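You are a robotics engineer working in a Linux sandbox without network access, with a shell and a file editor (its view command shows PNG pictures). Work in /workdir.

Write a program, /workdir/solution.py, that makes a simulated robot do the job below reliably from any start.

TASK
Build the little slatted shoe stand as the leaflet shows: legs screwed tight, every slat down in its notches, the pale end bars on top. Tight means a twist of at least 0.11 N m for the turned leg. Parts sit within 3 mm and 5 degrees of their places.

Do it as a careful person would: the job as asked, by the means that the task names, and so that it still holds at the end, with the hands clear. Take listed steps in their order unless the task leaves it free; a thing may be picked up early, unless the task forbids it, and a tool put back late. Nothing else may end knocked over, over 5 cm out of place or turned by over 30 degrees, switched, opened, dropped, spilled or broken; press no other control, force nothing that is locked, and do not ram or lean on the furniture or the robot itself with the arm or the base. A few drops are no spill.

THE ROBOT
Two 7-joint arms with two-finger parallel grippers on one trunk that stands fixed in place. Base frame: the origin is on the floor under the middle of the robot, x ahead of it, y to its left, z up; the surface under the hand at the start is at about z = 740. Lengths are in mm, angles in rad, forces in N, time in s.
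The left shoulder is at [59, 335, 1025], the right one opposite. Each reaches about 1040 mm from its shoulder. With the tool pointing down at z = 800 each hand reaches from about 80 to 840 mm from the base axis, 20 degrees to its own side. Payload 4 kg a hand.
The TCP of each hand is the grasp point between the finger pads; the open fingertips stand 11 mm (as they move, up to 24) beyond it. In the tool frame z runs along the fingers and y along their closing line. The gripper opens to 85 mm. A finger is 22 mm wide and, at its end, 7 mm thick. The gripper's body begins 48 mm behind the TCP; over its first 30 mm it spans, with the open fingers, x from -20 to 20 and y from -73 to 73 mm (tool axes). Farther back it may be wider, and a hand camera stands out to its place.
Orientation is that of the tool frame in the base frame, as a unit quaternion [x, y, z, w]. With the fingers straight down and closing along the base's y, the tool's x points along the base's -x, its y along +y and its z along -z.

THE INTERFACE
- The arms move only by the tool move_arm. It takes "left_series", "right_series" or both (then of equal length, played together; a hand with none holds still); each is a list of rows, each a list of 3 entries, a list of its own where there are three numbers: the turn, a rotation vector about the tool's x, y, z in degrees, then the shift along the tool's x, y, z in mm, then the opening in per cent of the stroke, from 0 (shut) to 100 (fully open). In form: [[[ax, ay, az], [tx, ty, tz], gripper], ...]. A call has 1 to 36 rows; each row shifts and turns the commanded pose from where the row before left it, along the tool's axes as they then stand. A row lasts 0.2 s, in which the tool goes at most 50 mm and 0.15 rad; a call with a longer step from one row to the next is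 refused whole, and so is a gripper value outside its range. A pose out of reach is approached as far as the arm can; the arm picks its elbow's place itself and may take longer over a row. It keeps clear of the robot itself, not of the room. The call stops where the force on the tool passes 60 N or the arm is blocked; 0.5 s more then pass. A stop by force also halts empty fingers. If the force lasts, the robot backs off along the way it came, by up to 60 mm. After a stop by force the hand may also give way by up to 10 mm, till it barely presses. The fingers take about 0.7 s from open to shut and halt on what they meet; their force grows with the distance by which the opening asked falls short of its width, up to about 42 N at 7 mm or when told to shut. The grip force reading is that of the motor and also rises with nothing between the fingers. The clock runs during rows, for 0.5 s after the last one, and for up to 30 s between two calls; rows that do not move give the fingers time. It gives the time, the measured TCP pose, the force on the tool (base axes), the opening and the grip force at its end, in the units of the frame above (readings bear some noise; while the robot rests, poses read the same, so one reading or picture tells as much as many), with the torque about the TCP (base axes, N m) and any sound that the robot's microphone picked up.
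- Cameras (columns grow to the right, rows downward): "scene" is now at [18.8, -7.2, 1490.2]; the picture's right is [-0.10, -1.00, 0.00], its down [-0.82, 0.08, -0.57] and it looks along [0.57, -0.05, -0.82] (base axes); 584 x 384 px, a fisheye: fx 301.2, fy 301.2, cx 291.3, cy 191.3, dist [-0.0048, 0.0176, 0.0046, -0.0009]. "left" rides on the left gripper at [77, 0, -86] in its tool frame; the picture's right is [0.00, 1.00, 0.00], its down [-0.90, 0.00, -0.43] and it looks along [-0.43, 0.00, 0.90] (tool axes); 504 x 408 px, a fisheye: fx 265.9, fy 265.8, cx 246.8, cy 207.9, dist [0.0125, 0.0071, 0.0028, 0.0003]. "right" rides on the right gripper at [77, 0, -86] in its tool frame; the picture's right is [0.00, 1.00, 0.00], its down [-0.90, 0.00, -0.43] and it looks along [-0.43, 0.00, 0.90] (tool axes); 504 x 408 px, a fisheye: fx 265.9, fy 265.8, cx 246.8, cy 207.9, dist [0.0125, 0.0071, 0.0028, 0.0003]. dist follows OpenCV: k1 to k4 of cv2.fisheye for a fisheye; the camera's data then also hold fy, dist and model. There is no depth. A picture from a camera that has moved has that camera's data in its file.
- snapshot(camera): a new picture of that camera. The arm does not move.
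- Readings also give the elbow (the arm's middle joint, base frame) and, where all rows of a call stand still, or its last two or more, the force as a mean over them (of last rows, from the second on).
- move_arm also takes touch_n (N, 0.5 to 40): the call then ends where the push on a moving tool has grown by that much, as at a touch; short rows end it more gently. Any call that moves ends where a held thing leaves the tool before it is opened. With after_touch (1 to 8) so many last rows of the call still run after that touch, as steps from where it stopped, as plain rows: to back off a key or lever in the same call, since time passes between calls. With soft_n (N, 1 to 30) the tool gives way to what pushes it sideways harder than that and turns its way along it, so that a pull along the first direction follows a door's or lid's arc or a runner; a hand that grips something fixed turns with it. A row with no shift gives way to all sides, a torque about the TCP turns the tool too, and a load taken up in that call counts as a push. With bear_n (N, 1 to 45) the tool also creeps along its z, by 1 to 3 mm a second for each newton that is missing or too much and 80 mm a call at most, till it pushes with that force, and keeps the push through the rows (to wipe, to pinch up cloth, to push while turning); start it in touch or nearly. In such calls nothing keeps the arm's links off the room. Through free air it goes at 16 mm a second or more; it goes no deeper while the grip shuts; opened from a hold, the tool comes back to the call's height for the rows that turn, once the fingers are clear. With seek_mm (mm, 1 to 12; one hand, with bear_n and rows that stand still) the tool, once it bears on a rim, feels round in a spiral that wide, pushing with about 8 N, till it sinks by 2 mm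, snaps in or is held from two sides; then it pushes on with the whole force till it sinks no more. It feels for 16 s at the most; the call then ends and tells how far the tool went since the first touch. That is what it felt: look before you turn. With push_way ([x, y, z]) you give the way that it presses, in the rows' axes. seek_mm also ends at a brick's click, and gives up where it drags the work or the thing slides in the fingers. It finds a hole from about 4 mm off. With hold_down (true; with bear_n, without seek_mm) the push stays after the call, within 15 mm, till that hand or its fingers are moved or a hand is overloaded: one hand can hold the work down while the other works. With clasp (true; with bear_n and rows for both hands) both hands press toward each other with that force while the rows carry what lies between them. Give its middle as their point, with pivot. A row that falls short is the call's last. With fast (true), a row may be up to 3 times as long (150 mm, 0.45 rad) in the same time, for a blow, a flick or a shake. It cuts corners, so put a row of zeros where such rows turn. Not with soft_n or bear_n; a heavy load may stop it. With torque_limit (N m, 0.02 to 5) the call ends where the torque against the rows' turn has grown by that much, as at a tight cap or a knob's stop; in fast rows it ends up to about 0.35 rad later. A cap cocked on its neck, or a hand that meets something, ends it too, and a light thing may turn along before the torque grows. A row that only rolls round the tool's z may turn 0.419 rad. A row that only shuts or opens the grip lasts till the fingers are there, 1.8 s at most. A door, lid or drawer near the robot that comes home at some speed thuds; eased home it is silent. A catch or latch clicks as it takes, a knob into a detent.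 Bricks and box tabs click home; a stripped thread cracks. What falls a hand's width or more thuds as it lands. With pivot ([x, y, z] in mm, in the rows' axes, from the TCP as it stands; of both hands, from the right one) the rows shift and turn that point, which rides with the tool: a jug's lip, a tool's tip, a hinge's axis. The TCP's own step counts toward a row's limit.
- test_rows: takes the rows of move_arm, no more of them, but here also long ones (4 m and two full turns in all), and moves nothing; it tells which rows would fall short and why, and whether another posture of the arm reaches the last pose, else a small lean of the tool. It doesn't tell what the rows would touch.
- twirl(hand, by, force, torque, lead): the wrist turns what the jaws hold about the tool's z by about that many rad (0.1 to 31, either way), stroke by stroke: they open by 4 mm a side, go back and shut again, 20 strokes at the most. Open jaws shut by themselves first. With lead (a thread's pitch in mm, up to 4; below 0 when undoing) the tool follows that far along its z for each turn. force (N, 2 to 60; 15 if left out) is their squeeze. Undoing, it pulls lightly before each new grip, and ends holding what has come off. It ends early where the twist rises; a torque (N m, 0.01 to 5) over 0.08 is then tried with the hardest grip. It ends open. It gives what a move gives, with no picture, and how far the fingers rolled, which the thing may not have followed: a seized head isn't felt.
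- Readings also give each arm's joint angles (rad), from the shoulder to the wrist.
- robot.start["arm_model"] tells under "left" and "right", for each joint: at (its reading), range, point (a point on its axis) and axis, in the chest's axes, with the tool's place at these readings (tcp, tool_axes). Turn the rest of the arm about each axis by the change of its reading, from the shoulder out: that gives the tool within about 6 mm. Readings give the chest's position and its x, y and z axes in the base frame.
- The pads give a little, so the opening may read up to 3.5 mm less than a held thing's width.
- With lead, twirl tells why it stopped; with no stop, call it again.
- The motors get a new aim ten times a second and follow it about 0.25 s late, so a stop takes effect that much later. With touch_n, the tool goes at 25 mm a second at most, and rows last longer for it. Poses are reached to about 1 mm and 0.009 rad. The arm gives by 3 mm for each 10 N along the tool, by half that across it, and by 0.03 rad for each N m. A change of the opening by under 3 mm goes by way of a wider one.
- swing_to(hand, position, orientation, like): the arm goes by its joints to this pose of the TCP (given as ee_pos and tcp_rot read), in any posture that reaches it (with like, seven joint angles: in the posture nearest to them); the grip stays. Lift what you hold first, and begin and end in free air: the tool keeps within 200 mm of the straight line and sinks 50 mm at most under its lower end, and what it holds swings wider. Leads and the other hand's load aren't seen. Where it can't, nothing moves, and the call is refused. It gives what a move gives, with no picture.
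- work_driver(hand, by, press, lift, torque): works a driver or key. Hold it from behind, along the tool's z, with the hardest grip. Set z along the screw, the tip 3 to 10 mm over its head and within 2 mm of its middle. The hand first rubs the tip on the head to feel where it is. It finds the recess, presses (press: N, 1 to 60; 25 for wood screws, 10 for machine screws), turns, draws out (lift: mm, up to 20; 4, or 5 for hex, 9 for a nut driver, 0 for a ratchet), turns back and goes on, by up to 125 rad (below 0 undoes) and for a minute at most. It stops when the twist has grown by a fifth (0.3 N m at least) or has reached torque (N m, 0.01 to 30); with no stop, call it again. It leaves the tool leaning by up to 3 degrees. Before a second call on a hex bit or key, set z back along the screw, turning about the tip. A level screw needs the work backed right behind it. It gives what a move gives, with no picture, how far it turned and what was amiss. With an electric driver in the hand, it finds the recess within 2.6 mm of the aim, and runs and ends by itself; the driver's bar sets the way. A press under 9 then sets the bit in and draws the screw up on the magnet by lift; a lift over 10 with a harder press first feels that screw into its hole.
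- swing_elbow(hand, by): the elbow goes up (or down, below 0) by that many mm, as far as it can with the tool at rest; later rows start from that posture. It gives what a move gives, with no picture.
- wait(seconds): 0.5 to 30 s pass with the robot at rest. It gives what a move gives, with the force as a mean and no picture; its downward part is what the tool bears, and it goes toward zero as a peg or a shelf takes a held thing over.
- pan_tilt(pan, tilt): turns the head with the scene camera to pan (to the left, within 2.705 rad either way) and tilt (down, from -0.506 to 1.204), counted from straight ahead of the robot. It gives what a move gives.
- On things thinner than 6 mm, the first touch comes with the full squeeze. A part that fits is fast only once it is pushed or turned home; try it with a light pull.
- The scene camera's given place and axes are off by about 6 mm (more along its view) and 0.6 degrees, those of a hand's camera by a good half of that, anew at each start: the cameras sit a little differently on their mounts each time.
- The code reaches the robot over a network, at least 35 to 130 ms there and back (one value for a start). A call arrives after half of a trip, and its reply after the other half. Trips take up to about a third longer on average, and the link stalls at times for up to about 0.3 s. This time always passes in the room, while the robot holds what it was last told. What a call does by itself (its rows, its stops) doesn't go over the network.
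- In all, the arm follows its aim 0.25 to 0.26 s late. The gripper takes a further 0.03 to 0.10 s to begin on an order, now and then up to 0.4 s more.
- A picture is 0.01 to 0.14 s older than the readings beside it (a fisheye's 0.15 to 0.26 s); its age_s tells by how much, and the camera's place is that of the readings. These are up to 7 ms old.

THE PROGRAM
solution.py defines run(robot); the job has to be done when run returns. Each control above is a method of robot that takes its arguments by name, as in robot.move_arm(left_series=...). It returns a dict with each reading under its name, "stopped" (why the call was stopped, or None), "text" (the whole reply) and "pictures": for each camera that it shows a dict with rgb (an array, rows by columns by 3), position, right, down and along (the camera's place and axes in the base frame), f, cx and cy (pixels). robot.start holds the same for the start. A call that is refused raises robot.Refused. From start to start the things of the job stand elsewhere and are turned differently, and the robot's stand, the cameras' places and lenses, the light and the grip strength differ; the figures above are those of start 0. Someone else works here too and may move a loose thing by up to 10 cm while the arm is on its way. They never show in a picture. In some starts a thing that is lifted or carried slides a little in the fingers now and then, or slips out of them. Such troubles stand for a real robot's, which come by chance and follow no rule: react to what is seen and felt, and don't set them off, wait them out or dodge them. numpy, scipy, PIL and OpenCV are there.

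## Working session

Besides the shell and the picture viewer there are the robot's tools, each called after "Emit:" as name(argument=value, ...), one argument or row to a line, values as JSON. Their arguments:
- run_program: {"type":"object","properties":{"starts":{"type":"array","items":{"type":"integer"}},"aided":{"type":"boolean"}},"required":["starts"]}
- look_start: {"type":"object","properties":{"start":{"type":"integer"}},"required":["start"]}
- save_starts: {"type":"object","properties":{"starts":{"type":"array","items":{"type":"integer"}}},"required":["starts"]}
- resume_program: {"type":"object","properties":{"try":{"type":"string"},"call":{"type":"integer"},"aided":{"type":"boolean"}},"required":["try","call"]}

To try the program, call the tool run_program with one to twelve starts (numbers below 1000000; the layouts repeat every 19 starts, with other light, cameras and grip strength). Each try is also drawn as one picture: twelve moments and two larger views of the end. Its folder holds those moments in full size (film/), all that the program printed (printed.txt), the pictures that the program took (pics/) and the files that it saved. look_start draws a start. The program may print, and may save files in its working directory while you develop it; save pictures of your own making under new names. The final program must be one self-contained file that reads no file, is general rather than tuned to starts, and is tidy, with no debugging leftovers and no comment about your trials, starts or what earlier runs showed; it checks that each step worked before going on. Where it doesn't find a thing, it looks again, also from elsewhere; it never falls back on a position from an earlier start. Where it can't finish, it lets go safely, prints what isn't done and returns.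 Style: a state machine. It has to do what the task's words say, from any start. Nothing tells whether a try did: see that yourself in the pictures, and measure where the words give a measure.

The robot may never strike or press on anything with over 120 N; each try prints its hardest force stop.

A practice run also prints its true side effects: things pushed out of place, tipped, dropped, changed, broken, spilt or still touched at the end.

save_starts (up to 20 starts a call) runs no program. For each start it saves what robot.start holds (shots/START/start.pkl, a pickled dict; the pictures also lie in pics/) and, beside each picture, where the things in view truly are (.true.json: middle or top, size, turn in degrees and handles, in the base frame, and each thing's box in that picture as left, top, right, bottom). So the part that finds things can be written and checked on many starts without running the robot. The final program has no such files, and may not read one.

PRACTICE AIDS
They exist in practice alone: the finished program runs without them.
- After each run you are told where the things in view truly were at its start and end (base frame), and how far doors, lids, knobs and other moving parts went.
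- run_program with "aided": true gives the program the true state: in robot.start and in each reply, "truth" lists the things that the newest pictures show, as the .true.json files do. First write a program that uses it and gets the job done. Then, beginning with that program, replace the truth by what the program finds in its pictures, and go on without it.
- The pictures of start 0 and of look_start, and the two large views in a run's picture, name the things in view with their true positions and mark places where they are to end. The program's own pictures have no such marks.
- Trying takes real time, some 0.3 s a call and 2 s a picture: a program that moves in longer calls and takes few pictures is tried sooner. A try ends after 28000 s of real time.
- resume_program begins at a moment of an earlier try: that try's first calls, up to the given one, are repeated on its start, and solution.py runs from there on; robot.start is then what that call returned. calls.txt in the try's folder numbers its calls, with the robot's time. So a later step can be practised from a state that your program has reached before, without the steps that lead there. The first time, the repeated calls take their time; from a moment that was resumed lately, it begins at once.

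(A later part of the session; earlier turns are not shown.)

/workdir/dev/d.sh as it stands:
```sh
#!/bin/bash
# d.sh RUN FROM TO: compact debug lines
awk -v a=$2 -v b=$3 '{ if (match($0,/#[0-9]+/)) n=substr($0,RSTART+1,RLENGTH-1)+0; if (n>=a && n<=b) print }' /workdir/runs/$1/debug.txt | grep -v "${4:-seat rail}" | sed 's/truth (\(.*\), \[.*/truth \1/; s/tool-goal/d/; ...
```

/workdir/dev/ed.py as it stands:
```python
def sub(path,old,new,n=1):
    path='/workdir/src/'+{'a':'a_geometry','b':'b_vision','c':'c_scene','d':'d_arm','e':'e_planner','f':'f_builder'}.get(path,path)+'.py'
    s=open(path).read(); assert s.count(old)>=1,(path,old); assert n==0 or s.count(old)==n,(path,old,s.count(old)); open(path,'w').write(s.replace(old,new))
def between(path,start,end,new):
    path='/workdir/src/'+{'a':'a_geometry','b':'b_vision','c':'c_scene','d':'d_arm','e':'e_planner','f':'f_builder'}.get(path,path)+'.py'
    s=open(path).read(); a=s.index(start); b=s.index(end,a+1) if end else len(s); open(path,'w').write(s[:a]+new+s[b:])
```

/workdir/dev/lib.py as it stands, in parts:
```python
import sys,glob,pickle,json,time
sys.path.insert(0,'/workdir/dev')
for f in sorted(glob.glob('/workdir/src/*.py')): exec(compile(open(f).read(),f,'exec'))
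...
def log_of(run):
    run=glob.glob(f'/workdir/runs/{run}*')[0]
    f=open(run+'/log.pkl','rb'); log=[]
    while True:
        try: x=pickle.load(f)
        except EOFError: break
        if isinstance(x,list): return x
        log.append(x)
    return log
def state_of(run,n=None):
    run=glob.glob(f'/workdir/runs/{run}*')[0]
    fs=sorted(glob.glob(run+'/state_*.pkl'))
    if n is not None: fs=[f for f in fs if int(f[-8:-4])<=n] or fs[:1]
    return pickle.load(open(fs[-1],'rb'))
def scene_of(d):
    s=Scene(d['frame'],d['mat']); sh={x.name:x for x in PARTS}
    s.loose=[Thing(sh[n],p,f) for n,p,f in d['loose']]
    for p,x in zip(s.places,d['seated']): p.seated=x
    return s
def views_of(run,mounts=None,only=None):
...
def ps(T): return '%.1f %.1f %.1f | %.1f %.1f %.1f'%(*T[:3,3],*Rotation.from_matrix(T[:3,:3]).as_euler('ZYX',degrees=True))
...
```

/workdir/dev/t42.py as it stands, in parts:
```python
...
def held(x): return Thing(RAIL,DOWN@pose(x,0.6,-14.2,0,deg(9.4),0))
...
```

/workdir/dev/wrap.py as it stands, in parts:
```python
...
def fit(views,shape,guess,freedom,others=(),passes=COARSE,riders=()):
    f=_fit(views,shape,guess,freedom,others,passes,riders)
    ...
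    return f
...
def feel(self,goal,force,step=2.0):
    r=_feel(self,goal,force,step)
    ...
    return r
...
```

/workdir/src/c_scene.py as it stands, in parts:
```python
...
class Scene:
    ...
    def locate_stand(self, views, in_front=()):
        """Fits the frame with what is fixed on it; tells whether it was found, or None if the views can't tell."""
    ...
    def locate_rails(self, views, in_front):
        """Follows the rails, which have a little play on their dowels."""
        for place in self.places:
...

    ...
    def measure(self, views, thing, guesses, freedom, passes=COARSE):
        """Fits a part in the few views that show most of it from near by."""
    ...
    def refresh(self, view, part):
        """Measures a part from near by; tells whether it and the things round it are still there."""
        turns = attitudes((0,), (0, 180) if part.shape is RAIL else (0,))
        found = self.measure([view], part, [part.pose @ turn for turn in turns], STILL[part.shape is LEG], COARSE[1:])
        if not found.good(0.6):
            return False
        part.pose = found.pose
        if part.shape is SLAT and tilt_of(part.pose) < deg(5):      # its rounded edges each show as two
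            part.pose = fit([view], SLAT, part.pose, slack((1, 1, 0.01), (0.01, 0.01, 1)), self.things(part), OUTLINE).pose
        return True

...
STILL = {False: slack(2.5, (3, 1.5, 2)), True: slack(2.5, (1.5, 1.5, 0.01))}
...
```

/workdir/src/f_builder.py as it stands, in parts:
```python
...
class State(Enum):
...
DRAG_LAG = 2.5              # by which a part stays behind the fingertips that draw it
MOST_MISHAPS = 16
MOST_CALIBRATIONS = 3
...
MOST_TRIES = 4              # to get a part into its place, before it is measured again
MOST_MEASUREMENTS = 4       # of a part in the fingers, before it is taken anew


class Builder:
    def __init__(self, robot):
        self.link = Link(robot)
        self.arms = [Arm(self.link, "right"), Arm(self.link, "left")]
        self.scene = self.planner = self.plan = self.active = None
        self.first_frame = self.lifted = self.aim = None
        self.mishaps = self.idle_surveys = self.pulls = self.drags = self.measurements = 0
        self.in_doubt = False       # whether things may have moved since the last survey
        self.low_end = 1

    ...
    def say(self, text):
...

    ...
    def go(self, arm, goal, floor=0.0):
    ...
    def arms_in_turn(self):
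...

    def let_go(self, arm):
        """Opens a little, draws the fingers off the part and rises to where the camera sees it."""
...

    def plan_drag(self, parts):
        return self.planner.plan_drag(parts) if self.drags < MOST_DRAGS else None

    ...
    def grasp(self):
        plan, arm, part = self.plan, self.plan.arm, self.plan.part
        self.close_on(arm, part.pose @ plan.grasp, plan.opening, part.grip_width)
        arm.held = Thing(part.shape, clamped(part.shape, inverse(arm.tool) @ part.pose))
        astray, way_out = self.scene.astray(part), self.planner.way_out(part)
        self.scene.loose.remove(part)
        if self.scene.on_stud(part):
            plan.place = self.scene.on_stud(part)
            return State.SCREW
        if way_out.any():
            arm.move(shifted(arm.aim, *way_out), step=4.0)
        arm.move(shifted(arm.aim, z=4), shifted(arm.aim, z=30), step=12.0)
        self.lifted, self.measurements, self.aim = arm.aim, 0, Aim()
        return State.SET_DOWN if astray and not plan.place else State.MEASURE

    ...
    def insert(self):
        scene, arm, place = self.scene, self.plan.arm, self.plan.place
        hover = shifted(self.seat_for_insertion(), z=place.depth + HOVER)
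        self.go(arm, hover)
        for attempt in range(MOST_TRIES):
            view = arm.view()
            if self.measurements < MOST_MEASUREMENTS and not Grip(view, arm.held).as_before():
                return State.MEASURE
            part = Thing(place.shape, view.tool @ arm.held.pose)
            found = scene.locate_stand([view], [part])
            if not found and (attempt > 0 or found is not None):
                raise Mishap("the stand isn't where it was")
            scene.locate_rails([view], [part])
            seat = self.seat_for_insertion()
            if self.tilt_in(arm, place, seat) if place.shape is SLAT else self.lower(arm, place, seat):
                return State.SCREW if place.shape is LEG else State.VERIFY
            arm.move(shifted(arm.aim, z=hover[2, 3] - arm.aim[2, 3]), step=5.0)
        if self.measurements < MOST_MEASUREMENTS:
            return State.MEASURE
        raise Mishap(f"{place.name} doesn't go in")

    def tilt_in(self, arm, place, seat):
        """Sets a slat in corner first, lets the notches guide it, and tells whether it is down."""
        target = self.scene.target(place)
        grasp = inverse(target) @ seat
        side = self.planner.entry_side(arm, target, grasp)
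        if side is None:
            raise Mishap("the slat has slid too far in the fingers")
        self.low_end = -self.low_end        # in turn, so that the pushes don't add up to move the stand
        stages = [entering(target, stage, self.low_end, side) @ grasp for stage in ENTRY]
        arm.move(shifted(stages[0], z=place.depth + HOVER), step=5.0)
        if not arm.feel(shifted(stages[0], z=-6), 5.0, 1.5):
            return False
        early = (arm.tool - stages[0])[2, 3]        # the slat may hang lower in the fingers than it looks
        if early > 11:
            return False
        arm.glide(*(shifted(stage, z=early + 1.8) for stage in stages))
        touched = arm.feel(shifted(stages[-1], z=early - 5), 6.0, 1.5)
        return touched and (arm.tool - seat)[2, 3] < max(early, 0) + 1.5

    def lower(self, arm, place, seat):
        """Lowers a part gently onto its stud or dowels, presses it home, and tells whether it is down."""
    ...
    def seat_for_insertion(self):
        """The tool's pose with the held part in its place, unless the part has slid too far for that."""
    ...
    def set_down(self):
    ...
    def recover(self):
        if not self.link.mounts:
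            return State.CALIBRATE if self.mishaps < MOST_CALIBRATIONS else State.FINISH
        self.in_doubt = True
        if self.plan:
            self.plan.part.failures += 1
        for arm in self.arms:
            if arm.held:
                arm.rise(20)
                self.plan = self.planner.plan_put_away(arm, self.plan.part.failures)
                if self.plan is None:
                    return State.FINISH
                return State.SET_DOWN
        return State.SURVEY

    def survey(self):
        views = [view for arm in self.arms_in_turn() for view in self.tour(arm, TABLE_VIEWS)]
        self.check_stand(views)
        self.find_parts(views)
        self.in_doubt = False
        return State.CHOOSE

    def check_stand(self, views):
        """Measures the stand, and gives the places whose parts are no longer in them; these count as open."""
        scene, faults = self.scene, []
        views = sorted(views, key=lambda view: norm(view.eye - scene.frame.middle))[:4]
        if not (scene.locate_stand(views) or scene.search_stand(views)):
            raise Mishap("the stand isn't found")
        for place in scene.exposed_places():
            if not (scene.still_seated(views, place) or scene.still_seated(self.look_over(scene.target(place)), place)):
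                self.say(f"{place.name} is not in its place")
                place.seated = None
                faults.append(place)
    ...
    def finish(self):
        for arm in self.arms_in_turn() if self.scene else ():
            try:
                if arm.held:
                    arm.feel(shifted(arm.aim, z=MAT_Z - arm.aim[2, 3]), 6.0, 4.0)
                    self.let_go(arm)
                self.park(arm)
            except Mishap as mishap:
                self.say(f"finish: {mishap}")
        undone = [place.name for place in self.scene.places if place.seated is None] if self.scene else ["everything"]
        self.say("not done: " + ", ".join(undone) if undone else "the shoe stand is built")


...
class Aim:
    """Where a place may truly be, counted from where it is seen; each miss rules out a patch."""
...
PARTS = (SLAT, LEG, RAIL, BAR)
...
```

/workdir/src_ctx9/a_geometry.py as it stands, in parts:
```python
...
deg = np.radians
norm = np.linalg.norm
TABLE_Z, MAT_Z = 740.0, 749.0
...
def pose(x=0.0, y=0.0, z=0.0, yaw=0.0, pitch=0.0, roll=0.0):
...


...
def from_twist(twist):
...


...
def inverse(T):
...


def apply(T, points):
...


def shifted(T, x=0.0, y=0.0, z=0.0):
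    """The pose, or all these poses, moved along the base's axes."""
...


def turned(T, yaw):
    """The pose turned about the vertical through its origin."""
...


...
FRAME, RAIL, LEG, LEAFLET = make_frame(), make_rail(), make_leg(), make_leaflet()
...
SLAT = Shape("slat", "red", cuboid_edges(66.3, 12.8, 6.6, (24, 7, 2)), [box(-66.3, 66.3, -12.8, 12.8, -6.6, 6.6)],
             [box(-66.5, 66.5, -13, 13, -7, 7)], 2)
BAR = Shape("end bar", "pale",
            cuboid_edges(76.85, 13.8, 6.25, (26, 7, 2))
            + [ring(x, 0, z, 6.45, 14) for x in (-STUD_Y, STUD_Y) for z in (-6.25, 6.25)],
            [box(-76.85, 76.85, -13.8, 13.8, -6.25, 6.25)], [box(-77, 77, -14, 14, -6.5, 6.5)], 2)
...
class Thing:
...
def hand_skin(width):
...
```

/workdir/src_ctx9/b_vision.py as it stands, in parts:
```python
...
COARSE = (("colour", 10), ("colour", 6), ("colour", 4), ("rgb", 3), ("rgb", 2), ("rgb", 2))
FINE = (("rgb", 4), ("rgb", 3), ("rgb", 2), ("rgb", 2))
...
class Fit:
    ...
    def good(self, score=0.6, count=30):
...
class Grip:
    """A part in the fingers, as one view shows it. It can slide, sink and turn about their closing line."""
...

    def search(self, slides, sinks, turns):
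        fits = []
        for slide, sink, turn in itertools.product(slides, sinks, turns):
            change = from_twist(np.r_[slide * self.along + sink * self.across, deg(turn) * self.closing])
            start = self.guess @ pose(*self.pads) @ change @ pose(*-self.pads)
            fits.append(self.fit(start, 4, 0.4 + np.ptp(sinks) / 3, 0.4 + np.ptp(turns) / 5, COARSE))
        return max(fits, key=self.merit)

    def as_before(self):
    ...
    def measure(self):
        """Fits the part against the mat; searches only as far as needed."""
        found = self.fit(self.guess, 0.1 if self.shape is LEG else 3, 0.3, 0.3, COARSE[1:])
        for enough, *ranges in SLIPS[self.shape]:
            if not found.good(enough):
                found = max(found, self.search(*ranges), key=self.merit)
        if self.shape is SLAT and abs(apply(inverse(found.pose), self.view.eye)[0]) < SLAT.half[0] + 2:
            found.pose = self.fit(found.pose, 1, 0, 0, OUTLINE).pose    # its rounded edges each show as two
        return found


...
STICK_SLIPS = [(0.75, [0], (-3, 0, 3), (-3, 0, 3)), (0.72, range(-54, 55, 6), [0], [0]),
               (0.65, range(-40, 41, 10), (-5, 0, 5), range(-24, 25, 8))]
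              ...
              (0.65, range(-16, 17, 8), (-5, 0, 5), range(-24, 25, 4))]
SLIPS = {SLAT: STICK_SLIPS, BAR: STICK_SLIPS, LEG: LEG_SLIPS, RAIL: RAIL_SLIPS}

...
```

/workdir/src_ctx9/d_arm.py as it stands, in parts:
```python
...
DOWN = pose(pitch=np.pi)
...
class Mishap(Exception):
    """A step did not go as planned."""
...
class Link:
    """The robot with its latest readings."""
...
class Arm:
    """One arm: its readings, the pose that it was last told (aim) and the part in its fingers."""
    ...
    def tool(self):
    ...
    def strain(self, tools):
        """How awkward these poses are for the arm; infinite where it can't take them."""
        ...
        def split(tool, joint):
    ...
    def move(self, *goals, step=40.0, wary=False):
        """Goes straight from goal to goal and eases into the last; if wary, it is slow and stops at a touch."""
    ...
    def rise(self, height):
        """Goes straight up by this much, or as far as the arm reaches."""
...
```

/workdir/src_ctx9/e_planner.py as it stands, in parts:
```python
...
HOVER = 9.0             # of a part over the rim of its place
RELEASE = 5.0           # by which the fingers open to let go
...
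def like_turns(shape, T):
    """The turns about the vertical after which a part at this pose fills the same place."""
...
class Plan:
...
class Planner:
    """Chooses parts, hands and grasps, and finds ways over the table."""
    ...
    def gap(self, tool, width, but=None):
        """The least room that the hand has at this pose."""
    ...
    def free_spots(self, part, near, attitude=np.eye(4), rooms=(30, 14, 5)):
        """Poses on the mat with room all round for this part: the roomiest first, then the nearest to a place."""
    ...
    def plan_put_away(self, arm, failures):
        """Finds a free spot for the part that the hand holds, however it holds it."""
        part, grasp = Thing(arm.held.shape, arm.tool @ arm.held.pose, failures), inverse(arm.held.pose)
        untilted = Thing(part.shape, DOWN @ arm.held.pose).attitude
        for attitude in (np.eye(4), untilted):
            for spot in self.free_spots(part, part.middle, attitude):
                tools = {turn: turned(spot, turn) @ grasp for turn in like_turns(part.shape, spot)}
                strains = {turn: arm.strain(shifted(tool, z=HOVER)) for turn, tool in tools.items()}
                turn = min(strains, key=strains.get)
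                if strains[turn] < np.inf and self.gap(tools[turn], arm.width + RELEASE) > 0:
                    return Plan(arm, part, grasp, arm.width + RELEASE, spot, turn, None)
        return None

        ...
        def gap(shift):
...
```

```bash
cd /workdir; cat > dev/t57.py <<'E'
import glob,re,collections
C=collections.defaultdict(collections.Counter); L=[]
for f in sorted(glob.glob('/workdir/runs/02[2-9]_*/debug.txt')+glob.glob('/workdir/runs/03*_*/debug.txt')):
    kind=None;n=m=0
    for l in open(f):
        x=re.match(r'== #(\d+) .* look \w+ (.*?) -> (.*?) part',l)
        if x: kind=re.sub(r' \d$','',x[3]) if not x[3][0].isdigit() else None; n=m=0; at=x[1]
        if ' fit frame' in l and st=='insert': n+=1
        if l.startswith('=='): st=l.split()[4]
        if l.startswith('==') and st=='measure': m+=1
        if l.startswith('==') and st in('verify','recover') and kind:
            C[kind][(n,m,st)]+=1
            if n>2: L.append((f.split('/')[3],at,kind,n,m,st))
            kind=None
for k,c in C.items(): print(k,sorted(c.items()))
for x in L: print(x)
E
python dev/t57.py
```

```text
lower slat [((0, 0, 'recover'), 11), ((0, 1, 'recover'), 2), ((1, 1, 'verify'), 150), ((1, 2, 'verify'), 3), ((2, 1, 'verify'), 2), ((4, 1, 'verify'), 1), ((8, 4, 'recover'), 1)]
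leg [((0, 1, 'recover'), 8), ((0, 2, 'recover'), 1), ((0, 3, 'recover'), 1), ((1, 1, 'recover'), 2), ((1, 1, 'verify'), 87), ((1, 2, 'recover'), 1), ((1, 2, 'verify'), 6), ((1, 3, 'verify'), 2), ((1, 4, 'verify'), 3), ((2, 1, 'verify'), 13), ((2, 2, 'verify'), 1), ((2, 3, 'verify'), 1), ((2, 4, 'recover'), 1), ((3, 1, 'verify'), 2), ((3, 2, 'verify'), 1), ((3, 4, 'verify'), 1), ((4, 1, 'recover'), 15), ((4, 1, 'verify'), 1), ((4, 4, 'recover'), 1), ((5, 1, 'verify'), 1), ((6, 1, 'verify'), 1)]
rail [((0, 0, 'recover'), 5), ((1, 1, 'recover'), 1), ((1, 1, 'verify'), 40), ((1, 2, 'verify'), 5), ((1, 3, 'verify'), 1), ((1, 4, 'verify'), 7), ((2, 2, 'verify'), 1), ((4, 4, 'verify'), 1)]
upper slat [((0, 0, 'recover'), 6), ((0, 1, 'recover'), 4), ((1, 1, 'verify'), 142), ((1, 2, 'verify'), 5), ((1, 4, 'verify'), 1), ((2, 1, 'verify'), 10), ((2, 2, 'verify'), 1), ((2, 3, 'verify'), 1), ((3, 1, 'verify'), 2), ((4, 1, 'verify'), 1)]
end bar [((0, 0, 'recover'), 2), ((0, 1, 'recover'), 5), ((1, 1, 'verify'), 40), ((1, 3, 'verify'), 1), ((1, 4, 'verify'), 3), ((2, 1, 'verify'), 6), ((4, 1, 'recover'), 1), ((12, 4, 'recover'), 2)]
('025_start180', '158', 'leg', 3, 1, 'verify')
('025_start180', '202', 'leg', 3, 2, 'verify')
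('025_start181', '345', 'leg', 4, 1, 'recover')
('025_start181', '366', 'leg', 4, 1, 'recover')
('025_start181', '388', 'leg', 4, 1, 'recover')
('025_start181', '410', 'leg', 4, 1, 'recover')
('025_start181', '431', 'leg', 4, 1, 'recover')
('025_start181', '453', 'leg', 4, 1, 'recover')
('025_start181', '474', 'leg', 4, 1, 'recover')
('025_start181', '495', 'leg', 4, 1, 'recover')
('025_start181', '517', 'leg', 4, 1, 'recover')
('025_start181', '538', 'leg', 4, 1, 'recover')
('025_start181', '560', 'leg', 4, 1, 'recover')
('025_start181', '581', 'leg', 4, 1, 'recover')
('025_start181', '602', 'leg', 4, 1, 'recover')
('025_start181', '623', 'leg', 4, 1, 'recover')
('025_start181', '644', 'leg', 4, 1, 'recover')
('025_start183', '919', 'upper slat', 4, 1, 'verify')
('027_start181', '347', 'rail', 4, 4, 'verify')
('027_start185', '67', 'lower slat', 4, 1, 'verify')
('027_start185', '216', 'leg', 4, 4, 'recover')
('027_start185', '565', 'end bar', 12, 4, 'recover')
('027_start185', '699', 'end bar', 12, 4, 'recover')
('027_start187', '241', 'leg', 3, 1, 'verify')
('027_start188', '542', 'end bar', 4, 1, 'recover')
('028_start185', '67', 'lower slat', 8, 4, 'recover')
('028_start190', '196', 'leg', 4, 1, 'verify')
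('028_start190', '493', 'upper slat', 3, 1, 'verify')
('028_start191', '239', 'leg', 5, 1, 'verify')
('028_start191', '373', 'leg', 6, 1, 'verify')
('028_start191', '580', 'upper slat', 3, 1, 'verify')
('028_start194', '182', 'leg', 3, 4, 'verify')
```

```bash
cd /workdir; cat dev/ed.py; cat > /tmp/e1.py <<'E'
import sys; sys.path.insert(0,'/workdir/dev')
from ed import *
sub('b','''        found = self.fit(self.guess, 0.1 if self.shape is LEG else 3, 0.3, 0.3, COARSE[1:])
        for enough''','''        slide = 0.1 if self.shape is LEG else 3
        found = self.fit(self.guess, slide, 0.3, 0.3, COARSE[1:])
        if not found.good(0.8):         # something of its own colour may lie behind it
            found = max(found, self.fit(self.guess, slide, 0.3, 0.3, FINE), key=self.merit)
        for enough''')
sub('c','''        found = self.measure([view], part, [part.pose @ turn for turn in turns], STILL[part.shape is LEG], COARSE[1:])
        if not found.good(0.6):
''','''        guesses, freedom = [part.pose @ turn for turn in turns], STILL[part.shape is LEG]
        found = self.measure([view], part, guesses, freedom, COARSE[1:])
        if not found.good(0.8):         # something of its own colour may lie behind it
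            found = max(found, self.measure([view], part, guesses, freedom, FINE), key=lambda each: each.score)
        if not found.good(0.6):
''')
E
python /tmp/e1.py
cat > dev/t58.py <<'E'
# replay in-hand measurements old vs new
from lib import *
import re
def P(s):
    a=[float(x) for x in s.replace('|','').split()]; return pose(*a[:3],*np.radians(a[3:]))
def TW(s):
    a=[float(x) for x in s.replace('|','').split()]; return from_twist(np.r_[a[:3],np.radians(a[3:])])
for run in sys.argv[1:]:
    items=[];shape=None
    for l in open(glob.glob(f'/workdir/runs/{run}*')[0]+'/debug.txt'):
        x=re.match(r'== #(\d+) .* look \w+ (.*?) -> ',l)
        if x: shape={s.name:s for s in PARTS}[x[2]]
        x=re.match(r'\s+#(\d+) measure (\S+) (.*?) change (.*?) mid (.*?) truth \((\[.*?\])',l)
        if x: items.append((int(x[1]),shape,float(x[2]),P(x[3]),TW(x[4]),np.array(eval(x[6]))))
    d=state_of(run); vs=views_of(run,d['mounts'],{i[0] for i in items})[0]
    for k,shape,sc,T,ch,tr in items:
        v=vs[k]; old=v.tool@DOWN@T; guess=old@inverse(ch)
        g=Grip(v,Thing(shape,inverse(v.tool)@guess)); f0=g.fit(g.guess,.1 if shape is LEG else 3,.3,.3,COARSE[1:])
        if f0.good(0.8): continue
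        f=g.measure()
        e=lambda T: (apply(T,shape.centre)-tr)@T[:3,:3]
        print(run,k,shape.name,'first %.2f old %.2f new %.2f'%(f0.score,sc,f.score),e(old),e(f.pose),'*' if norm((old-f.pose)[:3,3])>.5 else '')
E
cd dev; OMP_NUM_THREADS=1 timeout 550 python t58.py 028_start185 028_start189 028_start190 028_start191 028_start192 028_start193 028_start194 028_start195 027_start185
```

```text
def sub(path,old,new,n=1):
    path='/workdir/src/'+{'a':'a_geometry','b':'b_vision','c':'c_scene','d':'d_arm','e':'e_planner','f':'f_builder'}.get(path,path)+'.py'
    s=open(path).read(); assert s.count(old)>=1,(path,old); assert n==0 or s.count(old)==n,(path,old,s.count(old)); open(path,'w').write(s.replace(old,new))
def between(path,start,end,new):
    path='/workdir/src/'+{'a':'a_geometry','b':'b_vision','c':'c_scene','d':'d_arm','e':'e_planner','f':'f_builder'}.get(path,path)+'.py'
    s=open(path).read(); a=s.index(start); b=s.index(end,a+1) if end else len(s); open(path,'w').write(s[:a]+new+s[b:])
028_start185 75 slat first 0.57 old 0.77 new 0.78 [ 4.49 -1.63  1.02] [ 4.51 -1.61  1.04] 
028_start185 92 slat first 0.46 old 0.77 new 0.78 [ 4.94 -1.7   1.26] [ 4.87 -1.73  1.25] 
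028_start185 103 slat first 0.42 old 0.82 new 0.82 [ 3.69 -2.15  1.94] [ 3.62 -2.19  1.93] 
028_start185 114 slat first 0.64 old 0.82 new 0.81 [ 5.8  -1.38  1.21] [ 4.96 -1.45  2.45] *
028_start189 158 end bar first 0.79 old 0.80 new 0.79 [-0.64  1.06  0.12] [-0.65  1.07  0.12] 
028_start189 317 rail first 0.39 old 0.79 new 0.80 [-0.83  2.02 -0.99] [-0.81  1.98 -0.83] 
028_start189 322 rail first 0.78 old 0.78 new 0.78 [-1.51  1.86 -1.1 ] [-1.55  1.86 -1.09] 
028_start189 332 rail first 0.78 old 0.78 new 0.78 [-0.74  1.66 -1.18] [-0.7   1.63 -1.16] 
028_start190 545 end bar first 0.79 old 0.79 new 0.79 [-0.47 -0.49  0.44] [-0.48 -0.47  0.43] 
028_start191 59 slat first 0.70 old 0.80 new 0.87 [ 1.02 -0.55  0.32] [ 1.07 -0.61  0.97] *
028_start191 207 leg first 0.53 old 0.60 new 0.54 [94.85 -5.85 26.74] [94.54 -5.68 27.59] *
028_start191 248 leg first 0.68 old 0.85 new 0.83 [ 0.17 -0.04  1.89] [-0.   -0.09  1.52] 
028_start191 287 leg first 0.75 old 0.91 new 0.91 [-62.13 -96.2  107.97] [-62.42 -96.2  108.2 ] *
028_start191 328 leg first 0.72 old 0.75 new 0.74 [   2.15 -111.74  111.97] [   2.21 -111.7   111.25] *
028_start191 333 leg first 0.48 old 0.70 new 0.69 [   4.15 -111.97  108.19] [   4.2  -111.92  108.17] 
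028_start191 338 leg first 0.64 old 0.70 new 0.70 [   3.74 -112.03  109.26] [   3.83 -112.01  109.33] 
028_start191 343 leg first 0.71 old 0.71 new 0.71 [   3.12 -111.03  108.44] [   3.1  -111.14  108.68] 
028_start191 419 rail first 0.76 old 0.76 new 0.77 [ 1.46 -0.67  1.6 ] [ 1.44 -0.7   1.6 ] 
028_start191 478 rail first 0.52 old 0.87 new 0.86 [0.84 0.11 0.51] [0.98 0.14 0.76] 
028_start191 488 rail first 0.65 old 0.89 new 0.90 [ 1.18 -0.07  0.16] [ 1.18 -0.03  0.18] 
028_start191 534 slat first 0.77 old 0.77 new 0.77 [-0.29  0.29  0.85] [-0.29  0.3   0.83] 
028_start191 570 slat first 0.78 old 0.79 new 0.80 [ 0.46  0.03 -0.4 ] [ 0.44  0.04 -0.4 ] 
028_start192 174 end bar first 0.76 old 0.77 new 0.76 [ 0.04  0.64 -0.1 ] [ 0.05  0.61 -0.12] 
028_start192 329 rail first 0.67 old 0.89 new 0.89 [-0.18  0.3  -0.32] [-0.15  0.34 -0.32] 
028_start193 205 leg first 0.75 old 0.82 new 0.82 [ -28.37 -142.17   99.92] [ -28.33 -142.12  100.04] 
028_start193 225 leg first 0.54 old 0.87 new 0.87 [ 1.07 -0.37  0.6 ] [ 1.07 -0.37  0.6 ] 
028_start193 410 rail first 0.77 old 0.80 new 0.80 [ 0.11  0.89 -0.19] [-0.01  0.87 -0.29] 
028_start193 588 end bar first 0.79 old 0.79 new 0.79 [0.2  0.65 0.1 ] [-0.32  0.6  -0.06] *
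028_start193 605 end bar first 0.68 old 0.92 new 0.92 [ 0.85 -1.36  1.16] [ 0.86 -1.33  1.12] 
028_start194 283 rail first 0.75 old 0.75 new 0.75 [ 0.34  0.66 -0.5 ] [ 0.27  0.66 -0.52] 
028_start194 496 end bar first 0.78 old 0.79 new 0.78 [-0.04  1.    0.28] [-0.08  1.03  0.26] 
028_start195 294 rail first 0.79 old 0.82 new 0.81 [-0.5   0.71 -0.  ] [-0.55  0.5  -0.14] 
027_start185 75 slat first 0.63 old 0.81 new 0.81 [ 4.08 -0.46  1.32] [ 4.04 -0.47  1.3 ] 
027_start185 302 leg first 0.80 old 0.81 new 0.86 [-57.32  54.53 103.3 ] [-55.83  54.6  107.89] *
027_start185 341 leg first 0.77 old 0.86 new 0.87 [-64.82 153.73  94.43] [-64.77 153.72  94.29] 
027_start185 386 rail first 0.74 old 0.79 new 0.79 [-0.55  0.3   1.3 ] [-0.53  0.32  1.28] 
027_start185 403 rail first 0.80 old 0.80 new 0.80 [-1.46  0.02  0.4 ] [-1.47  0.03  0.37] 
027_start185 408 rail first 0.70 old 0.77 new 0.77 [-0.7  -0.41 -0.1 ] [-0.69 -0.4  -0.09] 
027_start185 554 end bar first 0.76 old 0.76 new 0.76 [-1.65 -0.31  0.09] [-1.67 -0.27  0.07] 
027_start185 608 end bar first 0.56 old 0.94 new 0.94 [0.89 0.82 1.28] [0.91 0.81 1.31] 
027_start185 628 end bar first 0.77 old 0.77 new 0.88 [0.04 0.46 0.4 ] [0.13 0.59 0.94] *
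027_start185 712 end bar first 0.29 old 0.80 new 0.80 [ 2.59 -0.47  0.65] [ 2.6  -0.48  0.72] 
027_start185 776 end bar first 0.74 old 0.87 new 0.87 [ 1.24  0.39 -0.09] [ 1.23  0.36 -0.1 ] 
```

```bash
cd /workdir; cat > /tmp/e1.py <<'E'
import sys; sys.path.insert(0,'/workdir/dev')
from ed import *
sub('b','''        slide = 0.1 if self.shape is LEG else 3
        found = self.fit(self.guess, slide, 0.3, 0.3, COARSE[1:])
        if not found.good(0.8):         # something of its own colour may lie behind it
            found = max(found, self.fit(self.guess, slide, 0.3, 0.3, FINE), key=self.merit)
        for enough''','''        found = self.fit(self.guess, 0.1 if self.shape is LEG else 3, 0.3, 0.3, COARSE[1:])
        for enough''')
sub('b','def search(self, slides, sinks, turns):','def search(self, slides, sinks, turns, passes=COARSE):')
sub('b','0.4 + np.ptp(turns) / 5, COARSE))','0.4 + np.ptp(turns) / 5, passes))')
sub('b','''SLIPS = {SLAT: STICK_SLIPS, BAR''','''SLAT_SLIPS = [(0.8, range(-6, 7, 2), [0], [0], FINE),      # something of its own colour may lie behind its end
              *STICK_SLIPS]
SLIPS = {SLAT: SLAT_SLIPS, BAR''')
E
python /tmp/e1.py;  cd dev; sed -i 's/if f0.good(0.8): continue/if f0.good(0.8) or shape is not SLAT: continue/' t58.py; OMP_NUM_THREADS=1 timeout 550 python t58.py 028_start185 028_start191 027_start18{1,2,3,4,5,6,7,8} 025_start183 025_start180
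```

```text
028_start185 75 slat first 0.57 old 0.77 new 0.79 [ 4.49 -1.63  1.02] [-1.36 -0.99 -0.96] *
028_start185 92 slat first 0.46 old 0.77 new 0.78 [ 4.94 -1.7   1.26] [ 4.87 -1.73  1.25] 
028_start185 103 slat first 0.42 old 0.82 new 0.76 [ 3.69 -2.15  1.94] [-1.63 -1.9   1.93] *
028_start185 114 slat first 0.64 old 0.82 new 0.76 [ 5.8  -1.38  1.21] [ 0.26 -1.18  1.26] *
028_start191 59 slat first 0.70 old 0.80 new 0.88 [ 1.02 -0.55  0.32] [ 1.05 -0.58  0.59] 
028_start191 534 slat first 0.77 old 0.77 new 0.79 [-0.29  0.29  0.85] [-0.29  0.29  0.71] 
028_start191 570 slat first 0.78 old 0.79 new 0.80 [ 0.46  0.03 -0.4 ] [ 0.44  0.05 -0.51] 
027_start181 467 slat first 0.75 old 0.75 new 0.75 [ 0.86 -0.34 -0.13] [ 0.83 -0.32 -0.14] 
027_start185 75 slat first 0.63 old 0.81 new 0.88 [ 4.08 -0.46  1.32] [-1.64 -0.44  0.09] *
027_start186 512 slat first 0.78 old 0.78 new 0.80 [0.69 0.37 0.2 ] [0.72 0.37 0.14] 
025_start183 405 slat first 0.71 old 0.92 new 0.92 [ 0.86  0.59 -1.52] [ 0.86  0.58 -1.52] 
025_start180 75 slat first 0.67 old 0.88 new 0.88 [ 0.32 -0.37  0.59] [ 0.32 -0.41  0.63] 
025_start180 133 slat first 0.51 old 0.95 new 0.95 [ 0.2  -0.07  1.09] [ 0.1  -0.12  0.7 ] 
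```

```bash
cd /workdir; cat > /tmp/e1.py <<'E'
import sys; sys.path.insert(0,'/workdir/dev')
from ed import *
between('e','''        untilted = Thing(part.shape, DOWN @ arm.held.pose).attitude''','''    def plan_drag(self, parts):''','''        hanging, opening = shifted(DOWN @ arm.held.pose, *-(DOWN @ arm.held.pose)[:3, 3]), arm.width + RELEASE
        for attitude in (np.eye(4), Thing(part.shape, hanging).attitude, hanging):
            for spot in self.free_spots(part, part.middle, attitude):
                fall = max(MAT_Z - apply(spot @ grasp, hand_skin(round(opening)))[:, 2].min(), 0)
                if fall > 8:        # the fingers reach that much lower than the part
                    break
                spot = shifted(spot, z=fall)
                tools = {turn: turned(spot, turn) @ grasp for turn in like_turns(part.shape, spot)}
                strains = {turn: arm.strain(shifted(tool, z=HOVER)) for turn, tool in tools.items()}
                turn = min(strains, key=strains.get)
                if strains[turn] < np.inf and self.gap(tools[turn], opening) > 0:
                    return Plan(arm, part, grasp, opening, spot, turn, None)
        return None

''')
between('f','''        for attempt in range(MOST_TRIES):
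''','''    def tilt_in(self''','''        for attempt in range(MOST_TRIES):
            view = arm.view()
            if self.measurements < MOST_MEASUREMENTS and not Grip(view, arm.held).as_before():
                return State.MEASURE
            part = Thing(place.shape, view.tool @ arm.held.pose)
            found = scene.locate_stand([view], [part])
            if not found and (attempt > 0 or found is not None):
                raise Mishap("the stand isn't where it was")
            scene.locate_rails([view], [part])
            seat = self.seat_for_insertion()
            if self.tilt_in(arm, place, seat) if place.shape is SLAT else self.lower(arm, place, seat):
                return State.SCREW if place.shape is LEG else State.VERIFY
            arm.move(shifted(arm.aim, z=hover[2, 3] - arm.aim[2, 3]), step=5.0)
            self.misses += 1
            if self.misses >= MOST_MISSES[place.shape]:
                raise Mishap(f"{place.name} doesn't go in")
        return State.MEASURE

''')
sub('f','''self.lifted, self.measurements, self.aim = arm.aim, 0, Aim()''','''self.lifted, self.aim = arm.aim, Aim()
        self.measurements = self.misses = 0''')
sub('f','''self.drags = self.measurements = 0''','''self.drags = self.measurements = self.misses = 0''')
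sub('f','''MOST_MEASUREMENTS = 4       # of a part in the fingers, before it is taken anew
''','''MOST_MEASUREMENTS = 4       # of a part in the fingers, on account of a slip
MOST_MISSES = {SLAT: 4, LEG: 10, RAIL: 8, BAR: 8}       # before a part is taken anew
''')
E
python /tmp/e1.py; cat > dev/t59.py <<'E'
from lib import *
run='028_start185'
log=log_of(run); last={}
for n,kw,r in log[:141]: last.update(r)
class R: start=last
d=state_of(run,68); s=scene_of(d); s.loose.remove(min(s.loose,key=lambda t:norm(t.middle-(346,-18,756))))
link=Link(R); arms=[Arm(link,'right'),Arm(link,'left')]; p=Planner(s,arms); a=arms[1]; print(a.width)
for pitch in (0,8,16,25,35,60,-16,-30):
    a.held=Thing(SLAT,DOWN@pose(-13,0,-19,np.pi,deg(pitch))); t=time.time()
    pl=p.plan_put_away(a,0); print(pitch,pl and ps(pl.target),'%.1f s'%(time.time()-t))
for pitch in (0,8,16,25,35,60,-16,-30):
    a.held=Thing(LEG,DOWN@pose(0,0,-14,0,deg(pitch))@pose(z=-108)); t=time.time()
    pl=p.plan_put_away(a,0); print('leg',pitch,pl and ps(pl.target),'%.1f s'%(time.time()-t))
E
cd dev; ./d.sh 028_start185 110 150 | tail -22;  OMP_NUM_THREADS=1 python t59.py
```

```text
 #111 as_before 0.72 -12.6 0 -19.1 | -180 10.8 0 change 0.22 -0.73 0.51 | 0.00 1.67 0.07 mid [567.71 -8.66 803.11] truth [571, -9, 801], -91
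== #111 t=252 real=345 measure 
 #114 measure 0.82 -14 1.6 -20.7 | -179.8 15.8 0 change 1.66 -1.57 -1.27 | 0.01 4.92 0.16 mid [342.38 -16.73 785.61] truth [348, -19, 786], -99
== #114 t=258 real=349 insert 
 #116 fit frame 0.76 n253 570.1 -56.7 787 | 89 -0 0 moved 2.88 -3.17 0.00 | -0.00 0.00 -0.40
 #118 feel True d [ 0.04 -0.6 6.83] rot [ 0.05 -0.53 -0.12] F [-0.6 0.7 0.3] T [ 0. -0.07 0.03] z 811.5 stretch 670 q7 139/149
 #120 feel True d [ 0.04 -0.53 8.4 ] rot [-0.05 -0.03 -0.12] F [ 0. -0.4 -0.3] T [0.01 0. 0.02] z 809.3 stretch 710 q7 138/142
 #122 fit frame 0.88 n234 571.2 -55.7 787 | 88.6 -0 0 moved 1.05 -1.07 0.00 | -0.00 0.00 -0.32
 #124 feel True d [ 0.8 -1.19 7.59] rot [ 0.03 -0.4 0.16] F [-0.9 -0.2 0.8] T [ 0.03 -0.02 -0.01] z 810.8 stretch 689 q7 142/150
 #126 feel True d [-0.13 0.3 7.34] rot [ 0.14 -0.03 -0.3 ] F [-0.2 -0.3 1.3] T [0.05 0.12 0. ] z 809 stretch 712 q7 139/142
 #128 fit frame 0.87 n253 570.9 -53.9 787 | 88.6 -0 0 moved 1.79 0.40 0.00 | -0.00 0.00 -0.08
 #130 feel True d [-0.06 -0.16 6.23] rot [ 0.12 0.23 -0.14] F [ 0.3 -0.7 0.1] T [-0.01 -0.06 0.02] z 810.9 stretch 674 q7 141/150
 #132 feel True d [-0.55 -0.31 8.3 ] rot [ 0.14 -0.03 -0.27] F [-0.6 -0.3 1. ] T [ 0.02 -0.03 -0.01] z 808.6 stretch 709 q7 139/142
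 #134 fit frame 0.87 n235 571.1 -52.3 787 | 88.4 -0 0 moved 1.58 -0.14 -0.00 | -0.00 0.00 -0.17
 #136 feel True d [ 0.24 -0.68 7.09] rot [-0.15 -0.2 0.09] F [-0.4 0.5 0.7] T [-0.01 0. 0.01] z 810.3 stretch 689 q7 143/150
 #138 feel True d [ 0.32 -0.47 7.24] rot [-0.05 -0.02 -0.35] F [0.3 0. 1.8] T [0.01 0.01 0. ] z 808.4 stretch 712 q7 140/143
>> #139 insert: lower slat 4 doesn't go in
== #139 t=321 real=409 recover 
 #141 feel True d [ 0.93 -0.2 59.4 ] rot [-0.03 -0.01 -0.22] F [-0.1 0.4 0.7] T [-0.02 0. -0.07] z 808.4 stretch 712 q7 140/143
>> #146 not done: lower slat 1, lower slat 3, lower slat 4, lower slat 5, leg 1, leg 2, leg 3, leg 4, rail 1, rail 2, upper slat 1, upper slat 2, upper slat 3, upper slat 4, upper slat 5, up
end real=418 cpu=53
26.3
0 390.6 -5.4 756.0 | 179.8 -0.0 0.0 0.3 s
8 390.6 -5.4 756.7 | 179.8 -0.0 0.0 0.2 s
16 390.6 -5.4 759.8 | 179.8 -0.0 0.0 0.2 s
25 390.6 -5.4 763.1 | 179.8 -0.0 0.0 0.2 s
35 390.6 -5.4 792.9 | -0.2 35.0 -0.0 0.5 s
60 415.6 -5.4 810.1 | -0.2 60.0 -0.0 0.6 s
-16 390.6 -5.4 756.0 | 179.8 -0.0 0.0 0.2 s
-30 390.6 -5.4 756.0 | 179.8 -0.0 0.0 0.2 s
leg 0 440.6 -5.5 749.0 | 89.8 0.0 0.0 0.1 s
leg 8 440.6 -5.5 749.0 | 89.8 0.0 0.0 0.1 s
leg 16 440.6 -5.5 749.0 | 89.8 0.0 0.0 0.1 s
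leg 25 440.6 -5.5 749.0 | 89.8 0.0 0.0 0.1 s
leg 35 440.6 -5.5 749.0 | 89.8 0.0 0.0 0.1 s
leg 60 440.6 -5.5 749.0 | 89.8 0.0 0.0 0.1 s
leg -16 440.6 -5.5 749.0 | 89.8 0.0 0.0 0.1 s
leg -30 440.6 -5.5 749.0 | 89.8 0.0 0.0 0.1 s
```

```bash
cd /workdir; cat > /tmp/e1.py <<'E'
import sys; sys.path.insert(0,'/workdir/dev')
from ed import *
between('f','''        self.in_doubt = True
        if self.plan:''','''    def survey(self):''','''        self.in_doubt = True
        if self.plan:
            self.plan.part.failures += 1
        for arm in self.arms:
            if self.prepare_put_away(arm):
                return State.SET_DOWN
            self.lay_down(arm)
        return State.SURVEY

    def prepare_put_away(self, arm):
        """Tells whether the hand holds a part for which there is a free spot, and makes that the plan."""
        if not arm.held:
            return False
        arm.rise(20)
        plan = self.planner.plan_put_away(arm, self.plan.part.failures)
        self.plan = plan or self.plan
        return plan is not None

    def put_away(self, arm):
        if self.prepare_put_away(arm):
            self.set_down()

    def lay_down(self, arm):
        """The last resort for a held part: lowers it where it is until it touches, and lets go."""
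        if arm.held:
            arm.feel(shifted(arm.aim, z=MAT_Z - arm.aim[2, 3]), 6.0, 4.0)
            self.let_go(arm)

''')
between('f','''        for arm in self.arms_in_turn() if self.scene else ():''','''        undone =''','''        for arm in self.arms_in_turn() if self.scene else ():
            for action in (self.put_away, self.lay_down, self.park):
                try:
                    action(arm)
                except Mishap as mishap:
                    self.say(f"finish: {mishap}")
''')
sub('f','MOST_MISHAPS = 16','MOST_MISHAPS = 24')
E
python /tmp/e1.py; cd dev; ./d.sh 028_start191 239 275; echo; ./d.sh 028_start191 373 400; grep -E "^>>" ../runs/028_start191/debug.txt | grep -v " is in"
```

```text
 #239 fit frame 0.87 n956 517.7 81.9 787 | 89.2 0 -0 moved 0.29 -0.35 -0.00 | 0.00 -0.00 -0.02
>> #239 loose: 6 x slat, 4 x leg, 2 x rail, 2 x end bar
== #239 t=506 real=527 choose 
== #239 t=506 real=528 look left leg -> leg 4 part 338.5 288.1 749 | 0 -0 -0 grasp 0 0 122 | -150 -0 0 open 50
 #242 fit leg 0.89 n80 338.7 288.2 748.6 | 0 -0.4 -0 moved 0.18 0.18 -0.40 | -0.03 -0.38 -0.00
 #242 fit leg 0.88 n80 338.1 288.3 749 | 0 -0 -0 moved -0.53 0.07 0.00 | -0.01 -0.02 0.00
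== #242 t=521 real=534 grasp 
 #245 feel False d [ 0.23 -1.13 -0.4 ] rot [-0.12 0.07 0.09] F [ 0.5 -0.2 -0.4] T [ 0. 0.01 -0.03] z 870.6 stretch 321 q7 -46/-50
== #247 t=530 real=538 measure 
 #248 measure 0.85 -0.5 -1.4 -120.2 | -180 0.1 0.9 change 0.31 -0.24 1.67 | 0.68 0.07 0.02 mid [339.22 288.02 859.87] truth [339, 288, 858], 12
== #248 t=530 real=540 insert 
 #250 as_before 0.86 -0.5 -1.4 -120.2 | -180 0.1 0.9 change -0.33 -0.31 -0.95 | -0.04 0.16 -0.00 mid [580.4 229.55 891.67] truth [580, 230, 890], 11
 #250 fit frame 0.68 n154 517.7 80.2 787 | 89.3 0 -0 moved -1.78 0.02 -0.00 | 0.00 -0.00 0.12
 #250 fit frame 0.68 n154 517.7 79.7 787 | 89.3 0 -0 moved 1.80 -0.00 -0.00 | 0.00 -0.00 0.14
 #250 fit frame 0.74 n166 517.7 81.1 787 | 89.3 0 -0 moved -4.83 -0.01 0.00 | -0.00 0.00 0.10
 #255 as_before 0.88 -0.5 -1.4 -120.2 | -180 0.1 0.9 change -0.64 -0.24 -0.71 | -0.13 0.01 -0.00 mid [580.22 228.33 890.67] truth [580, 229, 889], 12
 #255 fit frame 0.72 n153 517.3 80.4 787 | 89.3 0 -0 moved 0.20 0.34 0.00 | 0.00 0.00 0.03
 #260 as_before 0.86 -0.5 -1.4 -120.2 | -180 0.1 0.9 change -0.97 -0.53 -0.77 | -0.15 0.20 0.00 mid [580.42 229.33 890.97] truth [580, 229, 889], 12
 #260 fit frame 0.71 n163 517.6 80.5 787 | 89.3 0 -0 moved 0.15 -0.21 0.00 | -0.00 0.00 -0.04
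== #263 t=554 real=558 screw 
 #264 twirl fingers rolled: 16.755 / strokes: 6
 #265 twirl fingers rolled: 2.077 / strokes: 3 / stopped: the twist at the wrist rose to the torque asked for
== #265 t=643 real=637 verify 
 #269 fit frame 0.87 n172 516.9 79.7 787 | 89.1 0 -0 moved -0.84 0.60 0.00 | 0.00 -0.00 -0.16
 #269 fit leg 0.74 n66 579.4 229.4 787.9 | 89.1 0.1 -0 moved 0.65 -0.11 -1.05 | 0.02 0.11 0.00
 seat leg 4 True 0.65 -0.11 -1.05 | 0.02 0.11 0.00
>> #269 leg 4 is in
== #269 t=646 real=640 choose 
== #269 t=646 real=640 look left leg -> leg 3 part 467.3 483.4 749 | -0 -0 -0 grasp 0 0 122 | -150 -0 0 open 50
 #271 fit leg 0.90 n80 467.1 483.4 748.3 | -0 -0.4 0 moved -0.20 0.03 -0.75 | 0.05 -0.38 -0.00
 #271 fit leg 0.90 n80 466.7 483.4 749 | 0 -0 -0 moved -0.41 0.01 0.00 | -0.00 -0.02 0.00
== #271 t=652 real=644 grasp 
 #274 feel False d [-0.1 -0.74 0.1 ] rot [ 0.04 -0.12 -0.27] F [-0.2 0.1 -0.1] T [ 0.02 0.01 -0.03] z 871.1 stretch 460 q7 -6/-20

 #373 fit frame 0.78 n287 515.3 81 787 | 88.6 0 -0 moved 0.45 0.55 0.00 | 0.00 0.00 0.02
 #373 fit leg 0.75 n80 458.7 232.3 788.5 | 88.6 0.3 0.1 moved -0.10 0.22 -0.33 | 0.09 0.32 0.00
 seat leg 2 True -0.10 0.22 -0.33 | 0.09 0.32 0.00
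>> #373 leg 2 is in
== #373 t=1057 real=975 choose 
== #373 t=1057 real=976 look left leg -> leg 1 part 467 471.9 749 | -0 -0 -0 grasp 0 -0 122 | 120 -0 0 open 50
 #375 fit leg 0.83 n80 466.9 471.8 747.4 | 0 -0.2 -0.5 moved -0.09 -0.10 -1.60 | -0.46 -0.15 0.00
 #375 fit leg 0.84 n80 467 471.9 749 | 0 0 -0 moved 0.13 0.05 -0.00 | -0.01 0.00 0.00
== #375 t=1060 real=978 grasp 
 #378 feel False d [-1.01 -0.2 0. ] rot [-0.05 -0.11 0. ] F [ 0.6 -0.3 0.3] T [-0.01 0.02 0.02] z 871 stretch 455 q7 67/69
== #380 t=1069 real=983 measure 
 #381 measure 0.89 -0.2 -0.4 -121.6 | -180 -0.1 0 change 0.10 0.22 0.68 | -0.05 0.04 0.00 mid [467.32 472.11 858.87] truth [371, 402, 756], -103
== #381 t=1069 real=984 insert 
 #383 as_before 0.79 -0.2 -0.4 -121.6 | 180 -0.1 0 change -0.31 0.94 0.26 | 0.13 -0.06 -0.00 mid [451.89 -67. 890.57] truth [512, -19, 789], -91
 #383 fit frame 0.62 n134 514.8 80.6 787 | 88.7 0 -0 moved -0.42 0.44 -0.00 | 0.00 -0.00 0.08
 #383 fit frame 0.63 n134 514.8 80.6 787 | 88.5 0 -0 moved 3.56 0.43 0.00 | 0.00 0.00 -0.11
 #383 fit frame 0.34 n124 514.9 86 787 | 88.9 0 -0 moved 0.94 0.49 -0.00 | 0.00 -0.00 0.30
 #388 as_before 0.77 -0.2 -0.4 -121.6 | 180 -0.1 0 change -0.49 0.35 0.09 | 0.04 -0.05 0.00 mid [451.73 -68.47 890.88] truth [512, -19, 789], -91
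 #388 fit frame 0.63 n133 514.6 80.9 787 | 88.5 0 -0 moved 0.30 0.24 0.00 | 0.00 0.00 -0.24
 #388 fit frame 0.63 n135 514.7 80.9 787 | 88.3 0 -0 moved 4.26 0.12 0.00 | 0.00 0.00 -0.43
 #388 fit frame 0.61 n133 514.5 81 787 | 88.5 0 -0 moved -3.63 0.35 0.00 | 0.00 0.00 -0.19
== #391 t=1088 real=998 screw 
 #392 twirl fingers rolled: 14.661 / strokes: 6
 #393 twirl fingers rolled: 4.084 / strokes: 4 / stopped: the twist at the wrist rose to the torque asked for
== #393 t=1186 real=1074 verify 
 #397 fit frame 0.81 n331 514.9 81.5 787 | 88.8 0 -0 moved 0.55 -0.29 -0.00 | -0.00 0.00 0.29
 #397 fit leg 0.70 n81 451.5 -67.4 788.9 | 88.8 0.3 -0.2 moved -0.22 0.11 -0.16 | -0.16 0.27 0.00
 seat leg 1 True -0.22 0.11 -0.16 | -0.16 0.27 0.00
>> #397 leg 1 is in
== #397 t=1190 real=1077 inspect 
>> #51 loose: 11 x slat, 4 x leg, 2 x rail, 2 x end bar
>> #95 grasp: the fingers shut at 0 mm, not at 26 mm
>> #120 loose: 9 x slat, 4 x leg, 2 x rail, 2 x end bar
>> #197 the end bar is set down to be taken anew
>> #207 insert: the leg has slid too far in the fingers
>> #213 the leg is set down to be taken anew
>> #239 loose: 6 x slat, 4 x leg, 2 x rail, 2 x end bar
>> #287 insert: the leg has slid too far in the fingers
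>> #293 the leg is set down to be taken anew
>> #319 loose: 6 x slat, 3 x leg, 2 x rail, 2 x end bar
>> #437 grasp: the rail slipped out of the right hand
>> #464 loose: 6 x slat, 0 x leg, 1 x rail, 2 x end bar
>> #673 the shoe stand is built
```

```bash
cd /workdir/dev; for r in 189 190 192 193 194 195; do echo $r; grep -E "^>>" ../runs/028_start$r/debug.txt | grep -v " is in" | cut -c1-120; done
```

```text
189
>> #49 loose: 11 x slat, 4 x leg, 2 x rail, 2 x end bar
>> #163 the end bar is set down to be taken anew
>> #197 the leg is set down to be taken anew
>> #251 the leg is set down to be taken anew
>> #522 the shoe stand is built
190
>> #51 loose: 11 x slat, 4 x leg, 2 x rail, 2 x end bar
>> #57 grasp: the fingers met something on the way down
>> #82 loose: 11 x slat, 4 x leg, 2 x rail, 2 x end bar
>> #195 the end bar is set down to be taken anew
>> #244 the leg is set down to be taken anew
>> #298 the leg is set down to be taken anew
>> #492 the slat is set down to be taken anew
>> #565 the shoe stand is built
192
>> #49 loose: 11 x slat, 4 x leg, 2 x rail, 2 x end bar
>> #140 verify: lower slat 2 doesn't sit in its place
>> #165 loose: 6 x slat, 4 x leg, 2 x rail, 2 x end bar
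>> #179 the end bar is set down to be taken anew
>> #213 the leg is set down to be taken anew
>> #267 the leg is set down to be taken anew
>> #511 the shoe stand is built
193
>> #49 loose: 11 x slat, 4 x leg, 2 x rail, 2 x end bar
>> #161 the end bar is set down to be taken anew
>> #195 the leg is set down to be taken anew
>> #225 insert: the leg has slid too far in the fingers
>> #231 the leg is set down to be taken anew
>> #257 loose: 6 x slat, 2 x leg, 2 x rail, 2 x end bar
>> #326 grasp: the fingers met something on the way down
>> #351 loose: 6 x slat, 0 x leg, 2 x rail, 2 x end bar
>> #359 grasp: the rail slipped out of the right hand
>> #384 loose: 6 x slat, 0 x leg, 2 x rail, 2 x end bar
>> #473 insert: the slat slipped out of the left hand
>> #498 loose: 4 x slat, 0 x leg, 0 x rail, 2 x end bar
>> #625 the shoe stand is built
194
>> #49 loose: 11 x slat, 4 x leg, 2 x rail, 2 x end bar
>> #161 the end bar is set down to be taken anew
>> #345 grasp: the slat slipped out of the right hand
>> #370 loose: 5 x slat, 0 x leg, 0 x rail, 2 x end bar
>> #516 the shoe stand is built
195
>> #49 loose: 11 x slat, 4 x leg, 2 x rail, 2 x end bar
>> #161 the end bar is set down to be taken anew
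>> #195 the leg is set down to be taken anew
>> #445 grasp: the fingers shut at 0 mm, not at 28 mm
>> #470 loose: 0 x slat, 0 x leg, 0 x rail, 2 x end bar
>> #526 the shoe stand is built
```

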